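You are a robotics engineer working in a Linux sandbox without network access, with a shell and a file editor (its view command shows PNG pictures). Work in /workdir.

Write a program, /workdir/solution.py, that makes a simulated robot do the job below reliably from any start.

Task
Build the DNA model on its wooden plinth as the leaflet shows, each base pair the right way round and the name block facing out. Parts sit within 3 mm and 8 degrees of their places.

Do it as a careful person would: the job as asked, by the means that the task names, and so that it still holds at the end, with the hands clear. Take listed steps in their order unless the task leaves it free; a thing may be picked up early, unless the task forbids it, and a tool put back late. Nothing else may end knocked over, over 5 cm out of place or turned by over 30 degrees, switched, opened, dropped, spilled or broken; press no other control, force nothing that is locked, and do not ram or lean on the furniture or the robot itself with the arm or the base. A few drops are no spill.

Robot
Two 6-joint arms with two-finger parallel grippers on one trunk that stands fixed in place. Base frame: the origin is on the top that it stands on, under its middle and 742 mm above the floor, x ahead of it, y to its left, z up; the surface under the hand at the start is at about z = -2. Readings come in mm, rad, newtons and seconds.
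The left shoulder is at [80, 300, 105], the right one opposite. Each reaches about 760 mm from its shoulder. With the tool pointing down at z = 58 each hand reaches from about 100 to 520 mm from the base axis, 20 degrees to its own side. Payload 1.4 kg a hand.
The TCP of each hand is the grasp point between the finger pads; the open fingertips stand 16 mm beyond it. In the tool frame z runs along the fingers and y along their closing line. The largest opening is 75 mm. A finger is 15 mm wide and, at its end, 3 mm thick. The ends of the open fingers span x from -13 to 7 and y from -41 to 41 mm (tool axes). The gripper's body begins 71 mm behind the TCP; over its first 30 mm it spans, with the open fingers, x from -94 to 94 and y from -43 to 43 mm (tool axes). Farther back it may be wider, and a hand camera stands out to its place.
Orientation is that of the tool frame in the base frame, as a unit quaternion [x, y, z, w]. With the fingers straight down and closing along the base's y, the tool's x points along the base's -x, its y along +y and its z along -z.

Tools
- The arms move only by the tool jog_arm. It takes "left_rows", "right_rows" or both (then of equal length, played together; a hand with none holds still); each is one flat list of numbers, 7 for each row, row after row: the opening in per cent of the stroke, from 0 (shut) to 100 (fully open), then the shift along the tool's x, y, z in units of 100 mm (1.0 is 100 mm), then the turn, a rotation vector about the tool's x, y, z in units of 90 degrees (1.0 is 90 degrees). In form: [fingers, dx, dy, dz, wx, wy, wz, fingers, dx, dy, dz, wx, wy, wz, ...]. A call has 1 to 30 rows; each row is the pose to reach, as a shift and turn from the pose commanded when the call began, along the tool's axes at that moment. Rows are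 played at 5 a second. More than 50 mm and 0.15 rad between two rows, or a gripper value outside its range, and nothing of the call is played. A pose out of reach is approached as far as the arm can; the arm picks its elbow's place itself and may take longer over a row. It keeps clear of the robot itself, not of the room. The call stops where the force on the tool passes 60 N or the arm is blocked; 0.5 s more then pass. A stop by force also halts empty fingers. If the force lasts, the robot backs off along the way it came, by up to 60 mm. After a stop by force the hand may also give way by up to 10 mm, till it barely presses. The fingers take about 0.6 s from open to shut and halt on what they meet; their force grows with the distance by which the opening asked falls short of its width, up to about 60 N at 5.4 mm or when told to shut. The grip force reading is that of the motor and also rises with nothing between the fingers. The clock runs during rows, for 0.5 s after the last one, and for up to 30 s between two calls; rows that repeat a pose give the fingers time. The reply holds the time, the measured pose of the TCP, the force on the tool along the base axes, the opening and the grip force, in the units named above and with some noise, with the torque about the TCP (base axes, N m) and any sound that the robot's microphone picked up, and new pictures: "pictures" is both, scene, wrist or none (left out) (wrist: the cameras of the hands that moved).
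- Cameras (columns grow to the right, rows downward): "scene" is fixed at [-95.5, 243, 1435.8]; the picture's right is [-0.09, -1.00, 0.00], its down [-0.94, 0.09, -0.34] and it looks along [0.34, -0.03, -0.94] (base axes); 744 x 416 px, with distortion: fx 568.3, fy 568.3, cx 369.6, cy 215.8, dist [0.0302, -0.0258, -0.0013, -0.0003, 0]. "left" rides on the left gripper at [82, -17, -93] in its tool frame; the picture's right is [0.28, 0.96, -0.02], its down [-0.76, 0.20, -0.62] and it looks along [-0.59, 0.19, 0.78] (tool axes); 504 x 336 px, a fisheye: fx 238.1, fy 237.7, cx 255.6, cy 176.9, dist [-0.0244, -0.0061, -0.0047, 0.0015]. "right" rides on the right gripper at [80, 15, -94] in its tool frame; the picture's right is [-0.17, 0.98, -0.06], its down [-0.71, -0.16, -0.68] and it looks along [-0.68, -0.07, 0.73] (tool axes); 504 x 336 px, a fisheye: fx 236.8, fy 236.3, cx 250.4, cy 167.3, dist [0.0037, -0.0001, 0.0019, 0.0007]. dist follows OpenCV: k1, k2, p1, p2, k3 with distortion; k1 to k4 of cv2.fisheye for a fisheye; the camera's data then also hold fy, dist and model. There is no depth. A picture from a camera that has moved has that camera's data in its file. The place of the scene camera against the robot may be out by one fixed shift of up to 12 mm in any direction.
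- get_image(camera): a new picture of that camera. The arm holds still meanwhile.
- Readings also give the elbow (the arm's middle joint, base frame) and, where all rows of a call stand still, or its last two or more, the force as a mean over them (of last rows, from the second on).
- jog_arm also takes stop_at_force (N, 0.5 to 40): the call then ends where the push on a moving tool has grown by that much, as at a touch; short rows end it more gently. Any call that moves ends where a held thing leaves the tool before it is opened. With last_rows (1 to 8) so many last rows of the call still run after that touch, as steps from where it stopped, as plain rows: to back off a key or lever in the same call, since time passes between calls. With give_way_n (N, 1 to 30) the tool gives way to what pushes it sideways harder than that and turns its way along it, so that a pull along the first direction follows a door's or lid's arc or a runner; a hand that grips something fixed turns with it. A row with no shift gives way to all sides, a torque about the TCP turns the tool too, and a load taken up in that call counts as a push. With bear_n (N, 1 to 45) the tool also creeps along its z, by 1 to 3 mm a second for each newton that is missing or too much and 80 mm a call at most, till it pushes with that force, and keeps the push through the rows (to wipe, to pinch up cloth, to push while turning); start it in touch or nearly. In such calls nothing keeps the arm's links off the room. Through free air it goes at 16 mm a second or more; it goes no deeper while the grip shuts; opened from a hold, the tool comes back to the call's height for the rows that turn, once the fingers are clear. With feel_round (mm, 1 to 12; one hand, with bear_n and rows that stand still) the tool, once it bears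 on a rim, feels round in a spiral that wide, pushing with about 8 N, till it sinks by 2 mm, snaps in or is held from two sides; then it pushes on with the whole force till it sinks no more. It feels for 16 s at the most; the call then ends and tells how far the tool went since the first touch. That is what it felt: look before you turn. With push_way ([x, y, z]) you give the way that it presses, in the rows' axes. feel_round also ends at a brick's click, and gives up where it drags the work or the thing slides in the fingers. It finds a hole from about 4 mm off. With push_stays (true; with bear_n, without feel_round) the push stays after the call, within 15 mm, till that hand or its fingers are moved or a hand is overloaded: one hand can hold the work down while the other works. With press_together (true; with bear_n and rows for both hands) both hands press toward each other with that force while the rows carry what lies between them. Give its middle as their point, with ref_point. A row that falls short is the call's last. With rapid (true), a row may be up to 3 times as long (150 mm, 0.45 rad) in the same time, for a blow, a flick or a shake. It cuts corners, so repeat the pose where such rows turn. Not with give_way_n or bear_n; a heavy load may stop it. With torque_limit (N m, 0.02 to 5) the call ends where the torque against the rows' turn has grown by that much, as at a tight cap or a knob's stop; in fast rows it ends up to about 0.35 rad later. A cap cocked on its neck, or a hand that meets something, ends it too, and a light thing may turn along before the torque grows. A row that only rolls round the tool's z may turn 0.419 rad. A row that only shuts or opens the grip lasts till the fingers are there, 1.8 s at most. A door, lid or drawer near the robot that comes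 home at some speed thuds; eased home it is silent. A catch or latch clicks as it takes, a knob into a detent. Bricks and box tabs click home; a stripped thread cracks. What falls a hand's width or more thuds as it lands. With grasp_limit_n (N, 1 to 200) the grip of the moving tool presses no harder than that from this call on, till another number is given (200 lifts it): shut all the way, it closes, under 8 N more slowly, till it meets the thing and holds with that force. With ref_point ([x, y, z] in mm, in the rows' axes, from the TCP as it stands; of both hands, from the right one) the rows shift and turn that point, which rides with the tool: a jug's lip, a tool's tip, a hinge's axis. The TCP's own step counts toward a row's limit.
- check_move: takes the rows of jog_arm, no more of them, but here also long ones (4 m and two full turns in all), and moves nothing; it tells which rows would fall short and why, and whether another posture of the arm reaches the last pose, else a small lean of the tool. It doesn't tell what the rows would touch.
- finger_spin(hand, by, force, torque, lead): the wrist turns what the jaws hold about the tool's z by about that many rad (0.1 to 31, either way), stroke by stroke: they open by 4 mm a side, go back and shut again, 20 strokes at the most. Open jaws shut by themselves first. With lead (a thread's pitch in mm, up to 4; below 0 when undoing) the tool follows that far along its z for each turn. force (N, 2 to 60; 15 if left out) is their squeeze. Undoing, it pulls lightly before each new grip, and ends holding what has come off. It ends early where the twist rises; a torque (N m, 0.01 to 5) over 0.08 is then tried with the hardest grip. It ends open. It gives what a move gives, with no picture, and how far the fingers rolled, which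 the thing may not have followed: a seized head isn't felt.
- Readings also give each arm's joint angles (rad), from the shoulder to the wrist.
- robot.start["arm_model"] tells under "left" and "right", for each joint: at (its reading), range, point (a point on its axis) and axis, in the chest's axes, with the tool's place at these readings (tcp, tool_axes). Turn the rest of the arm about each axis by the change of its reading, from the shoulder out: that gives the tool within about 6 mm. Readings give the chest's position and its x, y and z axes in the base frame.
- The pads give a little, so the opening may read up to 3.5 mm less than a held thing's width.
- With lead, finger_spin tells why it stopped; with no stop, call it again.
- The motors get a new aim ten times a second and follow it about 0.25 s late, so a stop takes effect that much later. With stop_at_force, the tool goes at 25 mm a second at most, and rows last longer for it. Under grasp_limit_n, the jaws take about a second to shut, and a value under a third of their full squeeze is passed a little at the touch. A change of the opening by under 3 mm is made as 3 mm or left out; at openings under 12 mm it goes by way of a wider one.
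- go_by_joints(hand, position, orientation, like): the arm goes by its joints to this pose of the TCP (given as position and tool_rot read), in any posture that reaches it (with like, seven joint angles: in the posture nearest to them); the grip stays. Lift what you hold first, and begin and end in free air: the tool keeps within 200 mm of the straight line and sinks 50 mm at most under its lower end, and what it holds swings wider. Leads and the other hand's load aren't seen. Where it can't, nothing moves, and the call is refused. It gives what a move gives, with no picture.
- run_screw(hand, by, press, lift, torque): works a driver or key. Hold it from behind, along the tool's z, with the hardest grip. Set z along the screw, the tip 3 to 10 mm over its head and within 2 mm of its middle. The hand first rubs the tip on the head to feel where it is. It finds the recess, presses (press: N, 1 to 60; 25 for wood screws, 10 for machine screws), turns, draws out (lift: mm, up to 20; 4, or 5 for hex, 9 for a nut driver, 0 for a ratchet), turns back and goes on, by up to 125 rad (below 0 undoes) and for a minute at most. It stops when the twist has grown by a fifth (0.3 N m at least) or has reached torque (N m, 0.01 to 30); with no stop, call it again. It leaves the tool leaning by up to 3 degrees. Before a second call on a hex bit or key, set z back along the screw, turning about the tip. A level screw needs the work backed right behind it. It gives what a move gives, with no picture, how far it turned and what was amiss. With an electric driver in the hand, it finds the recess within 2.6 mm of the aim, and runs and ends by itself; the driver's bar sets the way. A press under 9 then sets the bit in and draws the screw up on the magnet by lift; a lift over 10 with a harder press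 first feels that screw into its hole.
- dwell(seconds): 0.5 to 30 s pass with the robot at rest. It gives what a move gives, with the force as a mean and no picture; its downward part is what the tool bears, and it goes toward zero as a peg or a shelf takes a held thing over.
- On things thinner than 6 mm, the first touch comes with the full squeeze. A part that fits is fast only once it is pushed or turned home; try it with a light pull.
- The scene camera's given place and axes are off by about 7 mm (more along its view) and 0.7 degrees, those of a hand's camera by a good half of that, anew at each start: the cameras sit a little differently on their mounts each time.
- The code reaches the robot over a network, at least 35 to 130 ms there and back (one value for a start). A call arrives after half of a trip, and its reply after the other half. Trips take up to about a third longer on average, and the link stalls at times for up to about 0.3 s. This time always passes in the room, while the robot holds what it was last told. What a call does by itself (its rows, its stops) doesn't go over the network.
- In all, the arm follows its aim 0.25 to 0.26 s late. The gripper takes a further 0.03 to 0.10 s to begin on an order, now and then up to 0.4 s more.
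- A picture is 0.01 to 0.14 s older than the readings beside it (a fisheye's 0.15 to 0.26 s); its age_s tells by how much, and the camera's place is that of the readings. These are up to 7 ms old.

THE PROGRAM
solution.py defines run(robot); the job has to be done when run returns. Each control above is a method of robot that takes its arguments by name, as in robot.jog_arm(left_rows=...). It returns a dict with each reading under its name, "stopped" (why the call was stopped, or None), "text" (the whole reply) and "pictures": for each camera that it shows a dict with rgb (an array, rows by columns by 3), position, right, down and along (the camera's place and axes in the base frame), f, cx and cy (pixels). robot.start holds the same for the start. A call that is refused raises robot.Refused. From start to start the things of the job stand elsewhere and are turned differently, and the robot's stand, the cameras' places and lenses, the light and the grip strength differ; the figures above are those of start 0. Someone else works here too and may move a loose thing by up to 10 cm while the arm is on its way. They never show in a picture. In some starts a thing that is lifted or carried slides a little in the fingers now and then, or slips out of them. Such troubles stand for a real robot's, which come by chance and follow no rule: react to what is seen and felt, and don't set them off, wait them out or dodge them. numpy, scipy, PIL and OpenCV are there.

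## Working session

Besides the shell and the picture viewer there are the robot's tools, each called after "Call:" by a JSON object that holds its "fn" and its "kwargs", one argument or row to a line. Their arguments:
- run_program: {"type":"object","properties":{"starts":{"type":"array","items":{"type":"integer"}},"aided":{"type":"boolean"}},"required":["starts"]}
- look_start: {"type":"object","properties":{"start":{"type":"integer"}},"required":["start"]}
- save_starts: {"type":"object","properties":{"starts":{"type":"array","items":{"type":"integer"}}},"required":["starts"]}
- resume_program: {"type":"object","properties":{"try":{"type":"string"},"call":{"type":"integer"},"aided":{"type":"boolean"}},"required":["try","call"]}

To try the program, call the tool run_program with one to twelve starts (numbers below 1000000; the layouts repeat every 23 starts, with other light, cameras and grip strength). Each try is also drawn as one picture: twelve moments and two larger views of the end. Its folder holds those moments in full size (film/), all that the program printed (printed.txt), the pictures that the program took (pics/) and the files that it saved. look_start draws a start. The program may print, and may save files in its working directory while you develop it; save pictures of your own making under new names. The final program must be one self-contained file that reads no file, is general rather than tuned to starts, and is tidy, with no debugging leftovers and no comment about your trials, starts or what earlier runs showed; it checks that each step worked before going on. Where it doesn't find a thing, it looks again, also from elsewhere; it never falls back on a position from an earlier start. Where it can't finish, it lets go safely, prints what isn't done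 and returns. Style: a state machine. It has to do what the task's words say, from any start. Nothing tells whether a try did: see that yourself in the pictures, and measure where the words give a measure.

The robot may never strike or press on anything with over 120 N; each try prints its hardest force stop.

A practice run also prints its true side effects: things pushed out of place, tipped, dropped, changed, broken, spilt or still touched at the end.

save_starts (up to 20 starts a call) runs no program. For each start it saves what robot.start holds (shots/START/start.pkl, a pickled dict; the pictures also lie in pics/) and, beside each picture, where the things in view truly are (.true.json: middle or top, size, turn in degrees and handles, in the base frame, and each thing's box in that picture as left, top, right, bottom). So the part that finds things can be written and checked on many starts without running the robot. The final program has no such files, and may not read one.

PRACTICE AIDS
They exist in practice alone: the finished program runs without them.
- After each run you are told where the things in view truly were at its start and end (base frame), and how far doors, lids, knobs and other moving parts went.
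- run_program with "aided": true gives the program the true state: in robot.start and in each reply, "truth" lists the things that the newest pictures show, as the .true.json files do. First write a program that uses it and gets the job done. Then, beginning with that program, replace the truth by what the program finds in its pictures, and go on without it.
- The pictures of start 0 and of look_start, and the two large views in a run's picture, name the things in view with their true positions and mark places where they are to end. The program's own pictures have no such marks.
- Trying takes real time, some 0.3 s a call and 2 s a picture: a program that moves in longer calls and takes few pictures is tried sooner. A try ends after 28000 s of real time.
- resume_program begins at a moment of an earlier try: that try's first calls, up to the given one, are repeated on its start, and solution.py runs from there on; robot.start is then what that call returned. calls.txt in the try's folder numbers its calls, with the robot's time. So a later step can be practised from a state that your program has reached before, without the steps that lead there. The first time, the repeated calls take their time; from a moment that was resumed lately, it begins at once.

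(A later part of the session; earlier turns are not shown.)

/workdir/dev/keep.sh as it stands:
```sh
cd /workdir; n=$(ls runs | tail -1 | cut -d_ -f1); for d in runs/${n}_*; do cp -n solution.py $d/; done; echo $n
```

Call:
{"fn": "run_program", "kwargs": {
  "starts": [89,90,91,93,94,96,99,100,101,102,103,106],
  "aided": true
}}

```text
start 89: the program ran to its end; ended at 796 s after 368 calls; force stops 0; side effects: none; picture: runs/028_start89/film.png
truly, at the start (base frame, mm): model plinth middle [308.0, -142.0, 18.0], turned -86.0 degrees; name block middle [394.0, -469.0, 2.0], turned -12.0 degrees; backbone rung middle [302.0, -13.0, 5.0], turned 14.0 degrees; green and red base pair middle [298.0, -324.0, -4.0], turned 7.0 degrees; backbone rung middle [285.0, 83.0, 5.0], turned 12.0 degrees; green and red base pair middle [315.0, -509.0, -4.0], turned 21.0 degrees; backbone rung middle [299.0, 183.0, 5.0], turned 27.0 degrees; yellow and blue base pair middle [296.0, -388.0, -4.0], turned -10.0 degrees; backbone rung middle [573.0, 187.0, 5.0], turned 119.0 degrees; yellow and blue base pair middle [290.0, -282.0, -4.0], turned 175.0 degrees; backbone rung middle [461.0, -95.0, 5.0], turned -51.0 degrees; yellow and blue base pair middle [252.0, -422.0, -4.0], turned 172.0 degrees; backbone rung middle [448.0, 9.0, 5.0], turned -171.0 degrees; green and red base pair middle [443.0, -441.0, -4.0], turned -12.0 degrees; backbone rung middle [402.0, 361.0, 5.0], turned 134.0 degrees; green and red base pair middle [415.0, -335.0, -4.0], turned 6.0 degrees
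truly, at the end (base frame, mm): model plinth middle [308.0, -142.0, 18.0], turned -86.0 degrees; name block middle [257.0, -145.0, 22.0], turned -86.0 degrees; backbone rung middle [308.0, -142.0, 49.0], turned 74.0 degrees; green and red base pair middle [309.0, -142.0, 68.0], turned 110.0 degrees; backbone rung middle [309.0, -142.0, 102.0], turned 2.0 degrees; green and red base pair middle [309.0, -142.0, 175.0], turned 145.0 degrees; backbone rung middle [309.0, -142.0, 156.0], turned -72.0 degrees; yellow and blue base pair middle [309.0, -142.0, 86.0], turned -34.0 degrees; backbone rung middle [309.0, -142.0, 174.0], turned 145.0 degrees; yellow and blue base pair middle [309.0, -142.0, 104.0], turned 2.0 degrees; backbone rung middle [309.0, -142.0, 67.0], turned -70.0 degrees; yellow and blue base pair middle [309.0, -142.0, 193.0], turned 1.0 degrees; backbone rung middle [309.0, -142.0, 120.0], turned -142.0 degrees; green and red base pair middle [309.0, -142.0, 157.0], turned 107.0 degrees; backbone rung middle [309.0, -142.0, 192.0], turned 1.0 degrees; green and red base pair middle [309.0, -142.0, 139.0], turned -107.0 degrees
26 moves 1 setbacks; The model is built.

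start 90: the program ran to its end; ended at 805 s after 355 calls; force stops 0; side effects: none; picture: runs/028_start90/film.png
truly, at the start (base frame, mm): model plinth middle [304.0, 191.0, 22.0], turned -96.0 degrees; name block middle [456.0, -157.0, 4.0], turned -23.0 degrees; backbone rung middle [189.0, 348.0, 8.0], turned -118.0 degrees; green and red base pair middle [146.0, 28.0, -2.0], turned -18.0 degrees; backbone rung middle [438.0, 718.0, 8.0], turned -166.0 degrees; green and red base pair middle [402.0, -57.0, -2.0], turned -164.0 degrees; backbone rung middle [354.0, 483.0, 8.0], turned 31.0 degrees; yellow and blue base pair middle [266.0, 55.0, -2.0], turned 5.0 degrees; backbone rung middle [152.0, 469.0, 8.0], turned -2.0 degrees; yellow and blue base pair middle [436.0, -92.0, -2.0], turned 13.0 degrees; backbone rung middle [414.0, 319.0, 8.0], turned -154.0 degrees; yellow and blue base pair middle [418.0, 7.0, -2.0], turned -8.0 degrees; backbone rung middle [464.0, 153.0, 8.0], turned 122.0 degrees; green and red base pair middle [408.0, 73.0, -2.0], turned -11.0 degrees; backbone rung middle [603.0, 443.0, 8.0], turned -69.0 degrees; green and red base pair middle [290.0, 0.0, -2.0], turned -177.0 degrees
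truly, at the end (base frame, mm): model plinth middle [304.0, 191.0, 22.0], turned -96.0 degrees; name block middle [248.0, 197.0, 27.0], turned -96.0 degrees; backbone rung middle [304.0, 191.0, 96.0], turned 136.0 degrees; green and red base pair middle [304.0, 191.0, 176.0], turned 100.0 degrees; backbone rung middle [305.0, 191.0, 194.0], turned 136.0 degrees; green and red base pair middle [305.0, 190.0, 156.0], turned -117.0 degrees; backbone rung middle [304.0, 191.0, 115.0], turned -8.0 degrees; yellow and blue base pair middle [304.0, 191.0, 97.0], turned -43.0 degrees; backbone rung middle [304.0, 191.0, 135.0], turned -152.0 degrees; yellow and blue base pair middle [304.0, 191.0, 216.0], turned -8.0 degrees; backbone rung middle [304.0, 191.0, 56.0], turned -116.0 degrees; yellow and blue base pair middle [304.0, 191.0, 137.0], turned -152.0 degrees; backbone rung middle [304.0, 191.0, 76.0], turned 100.0 degrees; green and red base pair middle [304.0, 191.0, 58.0], turned -116.0 degrees; backbone rung middle [304.0, 191.0, 175.0], turned -80.0 degrees; green and red base pair middle [304.0, 191.0, 77.0], turned 100.0 degrees
23 moves 0 setbacks; The model is built.

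start 91: the program ran to its end; ended at 782 s after 361 calls; force stops 0; side effects: none; picture: runs/028_start91/film.png
truly, at the start (base frame, mm): model plinth middle [370.0, 276.0, 25.0], turned -98.0 degrees; name block middle [349.0, -140.0, 9.0], turned -39.0 degrees; backbone rung middle [204.0, 327.0, 12.0], turned -9.0 degrees; green and red base pair middle [196.0, -43.0, 4.0], turned -34.0 degrees; backbone rung middle [214.0, 398.0, 12.0], turned -12.0 degrees; green and red base pair middle [242.0, -131.0, 4.0], turned 24.0 degrees; backbone rung middle [223.0, 549.0, 12.0], turned 133.0 degrees; yellow and blue base pair middle [344.0, -53.0, 4.0], turned 178.0 degrees; backbone rung middle [240.0, 700.0, 12.0], turned 17.0 degrees; yellow and blue base pair middle [469.0, 67.0, 4.0], turned 176.0 degrees; yellow and blue base pair middle [202.0, 176.0, 4.0], turned -160.0 degrees; backbone rung middle [489.0, 441.0, 12.0], turned -8.0 degrees; green and red base pair middle [221.0, 91.0, 4.0], turned -143.0 degrees; backbone rung middle [433.0, 572.0, 12.0], turned 112.0 degrees; green and red base pair middle [416.0, 129.0, 4.0], turned 156.0 degrees; backbone rung middle [426.0, 734.0, 12.0], turned -24.0 degrees
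truly, at the end (base frame, mm): model plinth middle [370.0, 276.0, 25.0], turned -97.0 degrees; name block middle [321.0, 282.0, 29.0], turned -97.0 degrees; backbone rung middle [370.0, 276.0, 55.0], turned -117.0 degrees; green and red base pair middle [371.0, 276.0, 161.0], turned 99.0 degrees; backbone rung middle [370.0, 275.0, 72.0], turned -81.0 degrees; green and red base pair middle [372.0, 275.0, 179.0], turned 134.0 degrees; backbone rung middle [371.0, 275.0, 90.0], turned 135.0 degrees; yellow and blue base pair middle [371.0, 275.0, 126.0], turned -154.0 degrees; backbone rung middle [371.0, 276.0, 142.0], turned -117.0 degrees; yellow and blue base pair middle [371.0, 276.0, 109.0], turned -9.0 degrees; backbone rung middle [371.0, 276.0, 195.0], turned 171.0 degrees; yellow and blue base pair middle [371.0, 275.0, 91.0], turned -44.0 degrees; backbone rung middle [371.0, 275.0, 107.0], turned -10.0 degrees; green and red base pair middle [370.0, 276.0, 74.0], turned 99.0 degrees; backbone rung middle [371.0, 276.0, 125.0], turned 26.0 degrees; green and red base pair middle [370.0, 275.0, 56.0], turned -117.0 degrees
25 moves 1 setbacks; The model is built.

start 93: the program ran to its end; ended at 877 s after 413 calls; force stops 0; side effects: none; picture: runs/028_start93/film.png
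truly, at the start (base frame, mm): model plinth middle [246.0, 223.0, 28.0], turned -95.0 degrees; name block middle [363.0, -167.0, 10.0], turned 28.0 degrees; backbone rung middle [268.0, 335.0, 14.0], turned -18.0 degrees; green and red base pair middle [202.0, -33.0, 4.0], turned -11.0 degrees; backbone rung middle [226.0, 469.0, 14.0], turned 20.0 degrees; green and red base pair middle [239.0, -118.0, 4.0], turned -8.0 degrees; backbone rung middle [284.0, 550.0, 14.0], turned -17.0 degrees; yellow and blue base pair middle [194.0, 13.0, 4.0], turned -5.0 degrees; backbone rung middle [296.0, 704.0, 14.0], turned 178.0 degrees; yellow and blue base pair middle [359.0, 44.0, 4.0], turned 3.0 degrees; backbone rung middle [419.0, 191.0, 14.0], turned -100.0 degrees; yellow and blue base pair middle [181.0, 74.0, 4.0], turned 167.0 degrees; backbone rung middle [532.0, 606.0, 14.0], turned -155.0 degrees; green and red base pair middle [396.0, -82.0, 4.0], turned -4.0 degrees; backbone rung middle [467.0, 504.0, 14.0], turned 160.0 degrees; green and red base pair middle [406.0, 85.0, 4.0], turned -29.0 degrees
truly, at the end (base frame, mm): model plinth middle [246.0, 223.0, 28.0], turned -95.0 degrees; name block middle [189.0, 228.0, 33.0], turned -95.0 degrees; backbone rung middle [246.0, 224.0, 63.0], turned -115.0 degrees; green and red base pair middle [247.0, 224.0, 164.0], turned -116.0 degrees; backbone rung middle [246.0, 224.0, 103.0], turned -43.0 degrees; green and red base pair middle [247.0, 224.0, 204.0], turned 136.0 degrees; backbone rung middle [247.0, 224.0, 123.0], turned -8.0 degrees; yellow and blue base pair middle [247.0, 223.0, 124.0], turned -8.0 degrees; backbone rung middle [247.0, 224.0, 163.0], turned 65.0 degrees; yellow and blue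 base pair middle [246.0, 223.0, 104.0], turned -44.0 degrees; backbone rung middle [246.0, 223.0, 83.0], turned -79.0 degrees; yellow and blue base pair middle [247.0, 223.0, 144.0], turned -151.0 degrees; backbone rung middle [247.0, 224.0, 203.0], turned 137.0 degrees; green and red base pair middle [247.0, 223.0, 184.0], turned 101.0 degrees; backbone rung middle [247.0, 224.0, 143.0], turned 29.0 degrees; green and red base pair middle [246.0, 223.0, 64.0], turned -115.0 degrees
27 moves 1 setbacks; The model is built.

start 94: the program ran to its end; ended at 706 s after 339 calls; force stops 0; side effects: none; picture: runs/028_start94/film.png
truly, at the start (base frame, mm): model plinth middle [298.0, -190.0, 19.0], turned -49.0 degrees; name block middle [578.0, -510.0, 3.0], turned 12.0 degrees; backbone rung middle [345.0, -34.0, 6.0], turned 23.0 degrees; green and red base pair middle [186.0, -452.0, -3.0], turned -25.0 degrees; backbone rung middle [329.0, 70.0, 6.0], turned -6.0 degrees; green and red base pair middle [331.0, -444.0, -3.0], turned 177.0 degrees; backbone rung middle [253.0, 162.0, 6.0], turned -1.0 degrees; yellow and blue base pair middle [451.0, -491.0, -3.0], turned 0.0 degrees; backbone rung middle [263.0, 328.0, 6.0], turned -67.0 degrees; yellow and blue base pair middle [487.0, -289.0, -3.0], turned -15.0 degrees; backbone rung middle [534.0, -210.0, 6.0], turned -94.0 degrees; yellow and blue base pair middle [331.0, -378.0, -3.0], turned -173.0 degrees; backbone rung middle [455.0, -46.0, 6.0], turned -92.0 degrees; green and red base pair middle [439.0, -413.0, -3.0], turned 10.0 degrees; backbone rung middle [587.0, 99.0, 6.0], turned -30.0 degrees; green and red base pair middle [483.0, -363.0, -3.0], turned -12.0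 degrees
truly, at the end (base frame, mm): model plinth middle [298.0, -190.0, 19.0], turned -49.0 degrees; name block middle [259.0, -224.0, 23.0], turned -49.0 degrees; backbone rung middle [298.0, -190.0, 50.0], turned -69.0 degrees; green and red base pair middle [298.0, -191.0, 160.0], turned 147.0 degrees; backbone rung middle [298.0, -190.0, 68.0], turned -32.0 degrees; green and red base pair middle [298.0, -190.0, 70.0], turned 148.0 degrees; backbone rung middle [298.0, -191.0, 140.0], turned -69.0 degrees; yellow and blue base pair middle [298.0, -191.0, 196.0], turned 39.0 degrees; backbone rung middle [298.0, -191.0, 194.0], turned -141.0 degrees; yellow and blue base pair middle [298.0, -190.0, 88.0], turned 3.0 degrees; backbone rung middle [298.0, -190.0, 104.0], turned -141.0 degrees; yellow and blue base pair middle [298.0, -190.0, 124.0], turned -105.0 degrees; backbone rung middle [298.0, -190.0, 86.0], turned -177.0 degrees; green and red base pair middle [298.0, -191.0, 142.0], turned -69.0 degrees; backbone rung middle [298.0, -191.0, 158.0], turned -33.0 degrees; green and red base pair middle [298.0, -191.0, 178.0], turned -178.0 degrees
23 moves 1 setbacks; The model is built.

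start 96: the program ran to its end; ended at 708 s after 336 calls; force stops 0; side effects: none; picture: runs/028_start96/film.png
truly, at the start (base frame, mm): model plinth middle [335.0, -136.0, 17.0], turned 91.0 degrees; name block middle [468.0, -459.0, 1.0], turned 0.0 degrees; backbone rung middle [247.0, 38.0, 4.0], turned 24.0 degrees; green and red base pair middle [459.0, -209.0, -4.0], turned -23.0 degrees; backbone rung middle [486.0, -117.0, 4.0], turned 101.0 degrees; green and red base pair middle [434.0, -333.0, -4.0], turned -160.0 degrees; backbone rung middle [325.0, 207.0, 4.0], turned 19.0 degrees; yellow and blue base pair middle [318.0, -460.0, -4.0], turned -180.0 degrees; backbone rung middle [258.0, 312.0, 4.0], turned -100.0 degrees; yellow and blue base pair middle [272.0, -294.0, -4.0], turned 5.0 degrees; backbone rung middle [139.0, 90.0, 4.0], turned 175.0 degrees; yellow and blue base pair middle [394.0, -293.0, -4.0], turned 12.0 degrees; backbone rung middle [551.0, 102.0, 4.0], turned -175.0 degrees; green and red base pair middle [226.0, -251.0, -4.0], turned -180.0 degrees; backbone rung middle [520.0, 191.0, 4.0], turned -177.0 degrees; green and red base pair middle [320.0, -400.0, -4.0], turned 173.0 degrees
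truly, at the end (base frame, mm): model plinth middle [335.0, -136.0, 17.0], turned 91.0 degrees; name block middle [386.0, -135.0, 21.0], turned 91.0 degrees; backbone rung middle [335.0, -136.0, 48.0], turned 71.0 degrees; green and red base pair middle [335.0, -137.0, 49.0], turned 71.0 degrees; backbone rung middle [336.0, -137.0, 65.0], turned 107.0 degrees; green and red base pair middle [336.0, -136.0, 67.0], turned -73.0 degrees; backbone rung middle [336.0, -136.0, 118.0], turned 35.0 degrees; yellow and blue base pair middle [336.0, -136.0, 102.0], turned 179.0 degrees; backbone rung middle [336.0, -136.0, 189.0], turned 179.0 degrees; yellow and blue base pair middle [336.0, -137.0, 120.0], turned 35.0 degrees; backbone rung middle [336.0, -137.0, 83.0], turned 143.0 degrees; yellow and blue base pair middle [336.0, -137.0, 84.0], turned 143.0 degrees; backbone rung middle [336.0, -137.0, 154.0], turned 107.0 degrees; green and red base pair middle [336.0, -136.0, 173.0], turned -37.0 degrees; backbone rung middle [336.0, -137.0, 171.0], turned 143.0 degrees; green and red base pair middle [336.0, -136.0, 155.0], turned -72.0 degrees
23 moves 0 setbacks; The model is built.

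start 99: the program ran to its end; ended at 908 s after 407 calls; force stops 0; side effects: none; picture: runs/028_start99/film.png
truly, at the start (base frame, mm): model plinth middle [311.0, -210.0, 19.0], turned -98.0 degrees; name block middle [444.0, -595.0, 2.0], turned 12.0 degrees; backbone rung middle [265.0, -65.0, 5.0], turned 17.0 degrees; green and red base pair middle [232.0, -492.0, -4.0], turned 8.0 degrees; backbone rung middle [393.0, 21.0, 5.0], turned 94.0 degrees; green and red base pair middle [410.0, -429.0, -4.0], turned 168.0 degrees; backbone rung middle [252.0, 102.0, 5.0], turned 5.0 degrees; yellow and blue base pair middle [256.0, -439.0, -4.0], turned -9.0 degrees; backbone rung middle [161.0, 216.0, 5.0], turned 177.0 degrees; yellow and blue base pair middle [423.0, -340.0, -4.0], turned -19.0 degrees; backbone rung middle [455.0, -235.0, 5.0], turned 118.0 degrees; yellow and blue base pair middle [213.0, -388.0, -4.0], turned 172.0 degrees; backbone rung middle [546.0, 12.0, 5.0], turned -118.0 degrees; green and red base pair middle [414.0, -535.0, -4.0], turned -30.0 degrees; backbone rung middle [347.0, 291.0, 5.0], turned -179.0 degrees; green and red base pair middle [411.0, -381.0, -4.0], turned -17.0 degrees
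truly, at the end (base frame, mm): model plinth middle [311.0, -210.0, 19.0], turned -98.0 degrees; name block middle [258.0, -203.0, 23.0], turned -98.0 degrees; backbone rung middle [311.0, -211.0, 52.0], turned 62.0 degrees; green and red base pair middle [311.0, -211.0, 72.0], turned 98.0 degrees; backbone rung middle [311.0, -211.0, 109.0], turned -10.0 degrees; green and red base pair middle [311.0, -211.0, 186.0], turned 134.0 degrees; backbone rung middle [311.0, -210.0, 90.0], turned -46.0 degrees; yellow and blue base pair middle [311.0, -210.0, 110.0], turned -10.0 degrees; backbone rung middle [311.0, -211.0, 166.0], turned 98.0 degrees; yellow and blue base pair middle [311.0, -210.0, 91.0], turned -46.0 degrees; backbone rung middle [311.0, -210.0, 71.0], turned 98.0 degrees; yellow and blue base pair middle [311.0, -211.0, 206.0], turned -10.0 degrees; backbone rung middle [311.0, -210.0, 147.0], turned -118.0 degrees; green and red base pair middle [311.0, -211.0, 148.0], turned -118.0 degrees; backbone rung middle [311.0, -211.0, 204.0], turned 170.0 degrees; green and red base pair middle [311.0, -210.0, 167.0], turned 97.0 degrees
27 moves 1 setbacks; The model is built.

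start 100: the program ran to its end; ended at 803 s after 379 calls; force stops 0; side effects: none; picture: runs/028_start100/film.png
truly, at the start (base frame, mm): model plinth middle [306.0, 185.0, 19.0], turned 153.0 degrees; name block middle [281.0, -181.0, 3.0], turned -24.0 degrees; backbone rung middle [305.0, 586.0, 6.0], turned 7.0 degrees; green and red base pair middle [300.0, 35.0, -2.0], turned 157.0 degrees; backbone rung middle [237.0, 328.0, 6.0], turned -21.0 degrees; green and red base pair middle [112.0, -62.0, -2.0], turned 160.0 degrees; backbone rung middle [287.0, 445.0, 6.0], turned -7.0 degrees; yellow and blue base pair middle [220.0, 109.0, -2.0], turned -19.0 degrees; backbone rung middle [329.0, 695.0, 6.0], turned 62.0 degrees; yellow and blue base pair middle [448.0, -98.0, -2.0], turned -10.0 degrees; backbone rung middle [452.0, 349.0, 6.0], turned -27.0 degrees; yellow and blue base pair middle [222.0, -67.0, -2.0], turned 6.0 degrees; backbone rung middle [468.0, 407.0, 6.0], turned 166.0 degrees; green and red base pair middle [424.0, 108.0, -2.0], turned -6.0 degrees; backbone rung middle [608.0, 418.0, 6.0], turned 0.0 degrees; green and red base pair middle [406.0, 29.0, -2.0], turned -8.0 degrees
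truly, at the end (base frame, mm): model plinth middle [306.0, 185.0, 19.0], turned 153.0 degrees; name block middle [330.0, 230.0, 24.0], turned 153.0 degrees; backbone rung middle [306.0, 186.0, 122.0], turned -84.0 degrees; green and red base pair middle [306.0, 185.0, 52.0], turned 132.0 degrees; backbone rung middle [306.0, 185.0, 50.0], turned -48.0 degrees; green and red base pair middle [306.0, 187.0, 178.0], turned 24.0 degrees; backbone rung middle [306.0, 186.0, 86.0], turned -156.0 degrees; yellow and blue base pair middle [306.0, 186.0, 106.0], turned -120.0 degrees; backbone rung middle [306.0, 186.0, 140.0], turned -48.0 degrees; yellow and blue base pair middle [306.0, 187.0, 196.0], turned -120.0 degrees; backbone rung middle [306.0, 185.0, 68.0], turned -12.0 degrees; yellow and blue base pair middle [306.0, 186.0, 88.0], turned -156.0 degrees; backbone rung middle [306.0, 186.0, 104.0], turned 60.0 degrees; green and red base pair middle [306.0, 186.0, 160.0], turned -11.0 degrees; backbone rung middle [306.0, 186.0, 158.0], turned -11.0 degrees; green and red base pair middle [306.0, 186.0, 70.0], turned -11.0 degrees
26 moves 2 setbacks; The model is built.

start 101: the program ran to its end; ended at 859 s after 404 calls; force stops 0; side effects: none; picture: runs/028_start101/film.png
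truly, at the start (base frame, mm): model plinth middle [340.0, 187.0, 21.0], turned -105.0 degrees; name block middle [375.0, -141.0, 3.0], turned -15.0 degrees; backbone rung middle [190.0, 325.0, 6.0], turned 84.0 degrees; green and red base pair middle [228.0, -78.0, -3.0], turned 2.0 degrees; backbone rung middle [335.0, 420.0, 6.0], turned -47.0 degrees; green and red base pair middle [161.0, 37.0, -3.0], turned -30.0 degrees; backbone rung middle [273.0, 541.0, 6.0], turned -11.0 degrees; yellow and blue base pair middle [243.0, -31.0, -3.0], turned 167.0 degrees; backbone rung middle [414.0, 684.0, 6.0], turned 144.0 degrees; yellow and blue base pair middle [410.0, -42.0, -3.0], turned 179.0 degrees; backbone rung middle [489.0, 308.0, 6.0], turned -27.0 degrees; yellow and blue base pair middle [318.0, 79.0, -3.0], turned 174.0 degrees; backbone rung middle [523.0, 418.0, 6.0], turned -2.0 degrees; green and red base pair middle [375.0, -94.0, -3.0], turned -4.0 degrees; backbone rung middle [465.0, 503.0, 6.0], turned -6.0 degrees; green and red base pair middle [383.0, 11.0, -3.0], turned -2.0 degrees
truly, at the end (base frame, mm): model plinth middle [340.0, 187.0, 21.0], turned -105.0 degrees; name block middle [285.0, 202.0, 26.0], turned -105.0 degrees; backbone rung middle [340.0, 187.0, 95.0], turned -54.0 degrees; green and red base pair middle [341.0, 187.0, 177.0], turned 90.0 degrees; backbone rung middle [340.0, 187.0, 56.0], turned -125.0 degrees; green and red base pair middle [340.0, 187.0, 157.0], turned -126.0 degrees; backbone rung middle [340.0, 187.0, 115.0], turned -18.0 degrees; yellow and blue base pair middle [340.0, 187.0, 117.0], turned -18.0 degrees; backbone rung middle [341.0, 187.0, 195.0], turned 126.0 degrees; yellow and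 blue base pair middle [340.0, 187.0, 137.0], turned -162.0 degrees; backbone rung middle [340.0, 187.0, 75.0], turned -90.0 degrees; yellow and blue base pair middle [340.0, 187.0, 217.0], turned -18.0 degrees; backbone rung middle [340.0, 187.0, 155.0], turned 54.0 degrees; green and red base pair middle [341.0, 187.0, 197.0], turned 126.0 degrees; backbone rung middle [340.0, 187.0, 135.0], turned -162.0 degrees; green and red base pair middle [340.0, 187.0, 77.0], turned 90.0 degrees
26 moves 1 setbacks; The model is built.

start 102: the program ran to its end; ended at 786 s after 374 calls; force stops 0; side effects: none; picture: runs/028_start102/film.png
truly, at the start (base frame, mm): model plinth middle [372.0, -162.0, 20.0], turned -73.0 degrees; name block middle [535.0, -498.0, 3.0], turned -57.0 degrees; backbone rung middle [168.0, -82.0, 6.0], turned -174.0 degrees; green and red base pair middle [217.0, -393.0, -2.0], turned 13.0 degrees; backbone rung middle [343.0, 10.0, 6.0], turned 2.0 degrees; green and red base pair middle [448.0, -266.0, -2.0], turned -175.0 degrees; backbone rung middle [406.0, 317.0, 6.0], turned 15.0 degrees; yellow and blue base pair middle [214.0, -284.0, -2.0], turned 26.0 degrees; backbone rung middle [143.0, 118.0, 6.0], turned 96.0 degrees; yellow and blue base pair middle [487.0, -396.0, -2.0], turned 15.0 degrees; backbone rung middle [518.0, -134.0, 6.0], turned -107.0 degrees; yellow and blue base pair middle [320.0, -331.0, -2.0], turned -153.0 degrees; backbone rung middle [341.0, 146.0, 6.0], turned -160.0 degrees; green and red base pair middle [425.0, -326.0, -2.0], turned -180.0 degrees; backbone rung middle [556.0, 31.0, 6.0], turned 9.0 degrees; green and red base pair middle [245.0, -457.0, -2.0],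 turned -159.0 degrees
truly, at the end (base frame, mm): model plinth middle [379.0, -98.0, 20.0], turned -74.0 degrees; name block middle [328.0, -112.0, 24.0], turned -74.0 degrees; backbone rung middle [379.0, -98.0, 71.0], turned 122.0 degrees; green and red base pair middle [380.0, -98.0, 165.0], turned 122.0 degrees; backbone rung middle [379.0, -98.0, 52.0], turned -94.0 degrees; green and red base pair middle [379.0, -98.0, 54.0], turned -94.0 degrees; backbone rung middle [380.0, -98.0, 201.0], turned 14.0 degrees; yellow and blue base pair middle [380.0, -98.0, 203.0], turned 14.0 degrees; backbone rung middle [379.0, -98.0, 89.0], turned -22.0 degrees; yellow and blue base pair middle [379.0, -98.0, 91.0], turned -22.0 degrees; backbone rung middle [379.0, -98.0, 108.0], turned -166.0 degrees; yellow and blue base pair middle [379.0, -98.0, 128.0], turned -130.0 degrees; backbone rung middle [379.0, -98.0, 127.0], turned -130.0 degrees; green and red base pair middle [379.0, -98.0, 72.0], turned 122.0 degrees; backbone rung middle [380.0, -98.0, 145.0], turned 86.0 degrees; green and red base pair middle [380.0, -98.0, 184.0], turned 158.0 degrees
24 moves 1 setbacks; The model is built.

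start 103: the program ran to its end; ended at 731 s after 344 calls; force stops 0; side effects: none; picture: runs/028_start103/film.png
truly, at the start (base frame, mm): model plinth middle [306.0, -232.0, 18.0], turned -94.0 degrees; name block middle [380.0, -599.0, 2.0], turned 5.0 degrees; backbone rung middle [216.0, -100.0, 5.0], turned -7.0 degrees; green and red base pair middle [123.0, -441.0, -3.0], turned 25.0 degrees; backbone rung middle [290.0, -19.0, 5.0], turned -24.0 degrees; green and red base pair middle [438.0, -469.0, -3.0], turned -179.0 degrees; backbone rung middle [189.0, -209.0, 5.0], turned 98.0 degrees; yellow and blue base pair middle [230.0, -519.0, -3.0], turned -178.0 degrees; backbone rung middle [272.0, 99.0, 5.0], turned 176.0 degrees; yellow and blue base pair middle [359.0, -521.0, -3.0], turned 171.0 degrees; backbone rung middle [419.0, -290.0, 5.0], turned -83.0 degrees; yellow and blue base pair middle [245.0, -408.0, -3.0], turned -159.0 degrees; backbone rung middle [465.0, 77.0, 5.0], turned -89.0 degrees; green and red base pair middle [280.0, -581.0, -3.0], turned -21.0 degrees; backbone rung middle [427.0, 322.0, 5.0], turned -2.0 degrees; green and red base pair middle [432.0, -422.0, -3.0], turned -7.0 degrees
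truly, at the end (base frame, mm): model plinth middle [306.0, -232.0, 18.0], turned -94.0 degrees; name block middle [258.0, -229.0, 22.0], turned -94.0 degrees; backbone rung middle [306.0, -232.0, 82.0], turned -41.0 degrees; green and red base pair middle [306.0, -232.0, 169.0], turned 139.0 degrees; backbone rung middle [306.0, -232.0, 99.0], turned -5.0 degrees; green and red base pair middle [306.0, -232.0, 49.0], turned -113.0 degrees; backbone rung middle [306.0, -232.0, 65.0], turned 103.0 degrees; yellow and blue base pair middle [307.0, -233.0, 186.0], turned -5.0 degrees; backbone rung middle [307.0, -232.0, 133.0], turned -113.0 degrees; yellow and blue base pair middle [307.0, -232.0, 117.0], turned -149.0 degrees; backbone rung middle [306.0, -232.0, 48.0], turned -113.0 degrees; yellow and blue base pair middle [306.0, -232.0, 100.0], turned -5.0 degrees; backbone rung middle [307.0, -232.0, 151.0], turned -77.0 degrees; green and red base pair middle [307.0, -232.0, 152.0], turned 103.0 degrees; backbone rung middle [306.0, -232.0, 185.0], turned 175.0 degrees; green and red base pair middle [306.0, -232.0, 66.0], turned 102.0 degrees
24 moves 1 setbacks; The model is built.

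start 106: the program ran to its end; ended at 705 s after 337 calls; force stops 0; side effects: none; picture: runs/028_start106/film.png
truly, at the start (base frame, mm): model plinth middle [334.0, 230.0, 20.0], turned -90.0 degrees; name block middle [245.0, -184.0, 5.0], turned 7.0 degrees; backbone rung middle [182.0, 264.0, 8.0], turned -80.0 degrees; green and red base pair middle [176.0, 3.0, 0.0], turned -3.0 degrees; backbone rung middle [220.0, 388.0, 8.0], turned -146.0 degrees; green and red base pair middle [422.0, -17.0, 0.0], turned -168.0 degrees; backbone rung middle [334.0, 475.0, 8.0], turned 83.0 degrees; yellow and blue base pair middle [286.0, -15.0, 0.0], turned 150.0 degrees; backbone rung middle [462.0, 684.0, 8.0], turned -17.0 degrees; yellow and blue base pair middle [322.0, 96.0, 0.0], turned 6.0 degrees; backbone rung middle [445.0, 253.0, 8.0], turned -87.0 degrees; yellow and blue base pair middle [277.0, -65.0, 0.0], turned -11.0 degrees; backbone rung middle [271.0, 642.0, 8.0], turned -136.0 degrees; green and red base pair middle [180.0, 65.0, 0.0], turned -171.0 degrees; backbone rung middle [454.0, 525.0, 8.0], turned 29.0 degrees; green and red base pair middle [416.0, 45.0, 0.0], turned -6.0 degrees
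truly, at the end (base frame, mm): model plinth middle [334.0, 230.0, 20.0], turned -90.0 degrees; name block middle [284.0, 231.0, 25.0], turned -90.0 degrees; backbone rung middle [334.0, 231.0, 68.0], turned -74.0 degrees; green and red base pair middle [334.0, 230.0, 156.0], turned 106.0 degrees; backbone rung middle [334.0, 231.0, 85.0], turned 142.0 degrees; green and red base pair middle [334.0, 230.0, 173.0], turned 141.0 degrees; backbone rung middle [334.0, 231.0, 103.0], turned -2.0 degrees; yellow and blue base pair middle [334.0, 230.0, 121.0], turned -146.0 degrees; backbone rung middle [334.0, 230.0, 172.0], turned -38.0 degrees; yellow and blue base pair middle [334.0, 231.0, 87.0], turned -38.0 degrees; backbone rung middle [334.0, 231.0, 51.0], turned -110.0 degrees; yellow and blue base pair middle [334.0, 231.0, 104.0], turned -2.0 degrees; backbone rung middle [334.0, 230.0, 137.0], turned 70.0 degrees; green and red base pair middle [334.0, 231.0, 69.0], turned 106.0 degrees; backbone rung middle [334.0, 231.0, 120.0], turned 34.0 degrees; green and red base pair middle [334.0, 230.0, 139.0], turned -109.0 degrees
22 moves 0 setbacks; The model is built.
```

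```bash
cd /workdir && sh dev/keep.sh | tail -3; ls runs | tail -14; grep -H Setback runs/028_*/trace.txt | cut -c1-220; wc -l src/*.py
```

```text
028
027_start97
027_start98
028_start100
028_start101
028_start102
028_start103
028_start106
028_start89
028_start90
028_start91
028_start93
028_start94
028_start96
028_start99
runs/028_start100/trace.txt:Setback: the arm was stopped: stopped in row 5 (left hand): the held thing left the tool; the commanded pose is now the measured one
runs/028_start100/trace.txt:Setback: the arm was stopped: stopped in row 13 (left hand): the held thing left the tool; the commanded pose is now the measured one
runs/028_start101/trace.txt:Setback: the G-C pair and its place do not show as they should
runs/028_start102/trace.txt:Setback: the name block and its place do not show as they should
runs/028_start103/trace.txt:Setback: the arm was stopped: stopped in row 5 (right hand): the held thing left the tool; the commanded pose is now the measured one
runs/028_start89/trace.txt:Setback: the A-T pair is not where it was
runs/028_start91/trace.txt:Setback: the arm was stopped: stopped in row 11 (left hand): the held thing left the tool; the commanded pose is now the measured one
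runs/028_start93/trace.txt:Setback: name block does not sit right
runs/028_start94/trace.txt:Setback: the arm was stopped: stopped in row 1 (right hand): the held thing left the tool; the commanded pose is now the measured one
runs/028_start99/trace.txt:Setback: the G-C pair and its place do not show as they should
    90 src/a_geometry.py
   154 src/b_solids.py
   114 src/c_kit.py
   240 src/d_view.py
    84 src/f_kinematics.py
   110 src/g_arm.py
   327 src/h_world.py
   312 src/i_look.py
   154 src/j_leaflet.py
   166 src/k_room.py
   301 src/l_plan.py
   205 src/m_skills.py
   501 src/n_machine.py
  2758 total
```

```bash
cd /workdir; cat dev/mk.sh; cat dev/rec.py
```

```text
cd /workdir; cat src/*.py dev/rec.py $@ > solution.py; python -c "import ast;ast.parse(open('solution.py').read())"; cp solution.py /tmp/last_solution.py


import pickle, traceback, time
np.set_printoptions(precision=2,suppress=True,linewidth=200)
VERBOSE=False
def DEBUG(*a):
    f=lambda x: f'{x[:3]} {x[3:]/DEG}' if isinstance(x,np.ndarray) and x.shape==(6,) else f'{x:.2f}' if isinstance(x,float) else x
    x=''
    if a[0] in('approach','align','insert','released'):
        m=BUILDER.move; lk=BUILDER.body.looks[-1]; q=lambda p:(lambda f:f'{f.quality:.2f}/{f.count}' if f else '-')(lk.fits.get(p) or lk.misfits.get(p))+'!'*(p not in lk.fits)
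        x=f'F {m.hand.arm.force} q {q(m.part)} {q(m.step.under.part if m.step and m.step.under else BUILDER.world.plinth)}'
    print(f'  [{len(REC.log)-1}]',*map(f,a),x)
def _wrap(cls,name,before):
    old=getattr(cls,name)
    def new(self,*a,**k): before(self,*a,**k); return old(self,*a,**k)
    setattr(cls,name,new)
def _b(s): global BUILDER; BUILDER=s
_wrap(Builder,'run',_b)
def _a(s):
    m=s.move; G=m.grip
    print(f'[{len(REC.log)-1}] t={REC.last["clock"]:.0f} MOVE',m.hand.arm.side,m.part.kind.name,m.part.pose()[:3,3].round(),'->',m.step.name if m.step else 'RESCUE tilt %.0f'%(tilt_of(m.part.pose())/DEG) if m.spot is None else m.spot[:2,3].round(),f'w {m.width:.1f} lean {np.arcsin(G[2,0])/DEG:.0f}')
_wrap(Builder,'approach',_a)
_wrap(World,'lose',lambda s,p:DEBUG('LOSE',p.kind.name,p.pose()[:3,3].round(),p.sightings))
_wrap(World,'add',lambda s,k,T,*a,**kw:len(REC.log)>8 and DEBUG('ADD',k.name,T[:3,3].round(),tilt_of(T)/DEG))
_wrap(Builder,'search',lambda s:DEBUG('SEARCH',[k.name for k in s.missing()]))
class Rec:
    def __init__(s,robot):
        s.r=robot; s.log=[]; s.start=robot.start; s.Refused=robot.Refused; s.add('start',{},robot.start); s.last=robot.start
    def add(s,n,k,o):
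        if isinstance(o,dict): o={**o,'pictures':{c:{a:b for a,b in p.items() if a!='rgb'}|{'sum':int(np.asarray(p['rgb']).sum())} for c,p in (o.get('pictures') or {}).items()}}
        s.log.append((n,k,o))
    def __getattr__(s,n):
        def f(**k):
            try: o=getattr(s.r,n)(**k)
            except s.Refused as e:
                s.add(n,k,str(e)); print('REFUSED',n,e); raise
            s.add(n,k,o)
            if 'clock' in o: s.last=o
            if o.get('stopped'): print('STOPPED',len(s.log)-1,o['stopped'])
            for l in o.get('text','').split('\n'):
                if not l.startswith(('clock','left_','right_','chest','left joints','right joints')) and '.png' not in l and l.strip() and not l.startswith(('stop','every row')): print('  TEXT',len(s.log)-1,l[:200])
            return o
        return f
_run=run
def run(robot):
    global REC
    import sys
    REC=R=Rec(robot); so=sys.stdout; sys.stdout=f=open('trace.txt','w')
    try: _run(R)
    except Exception: print(traceback.format_exc())
    finally: pickle.dump(R.log,open('log.pkl','wb')); sys.stdout=so; f.close()
    L=open('trace.txt').read().split('\n'); print(sum('MOVE' in l for l in L),'moves',sum('Setback' in l for l in L),'setbacks;',L[-2][:70])
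```

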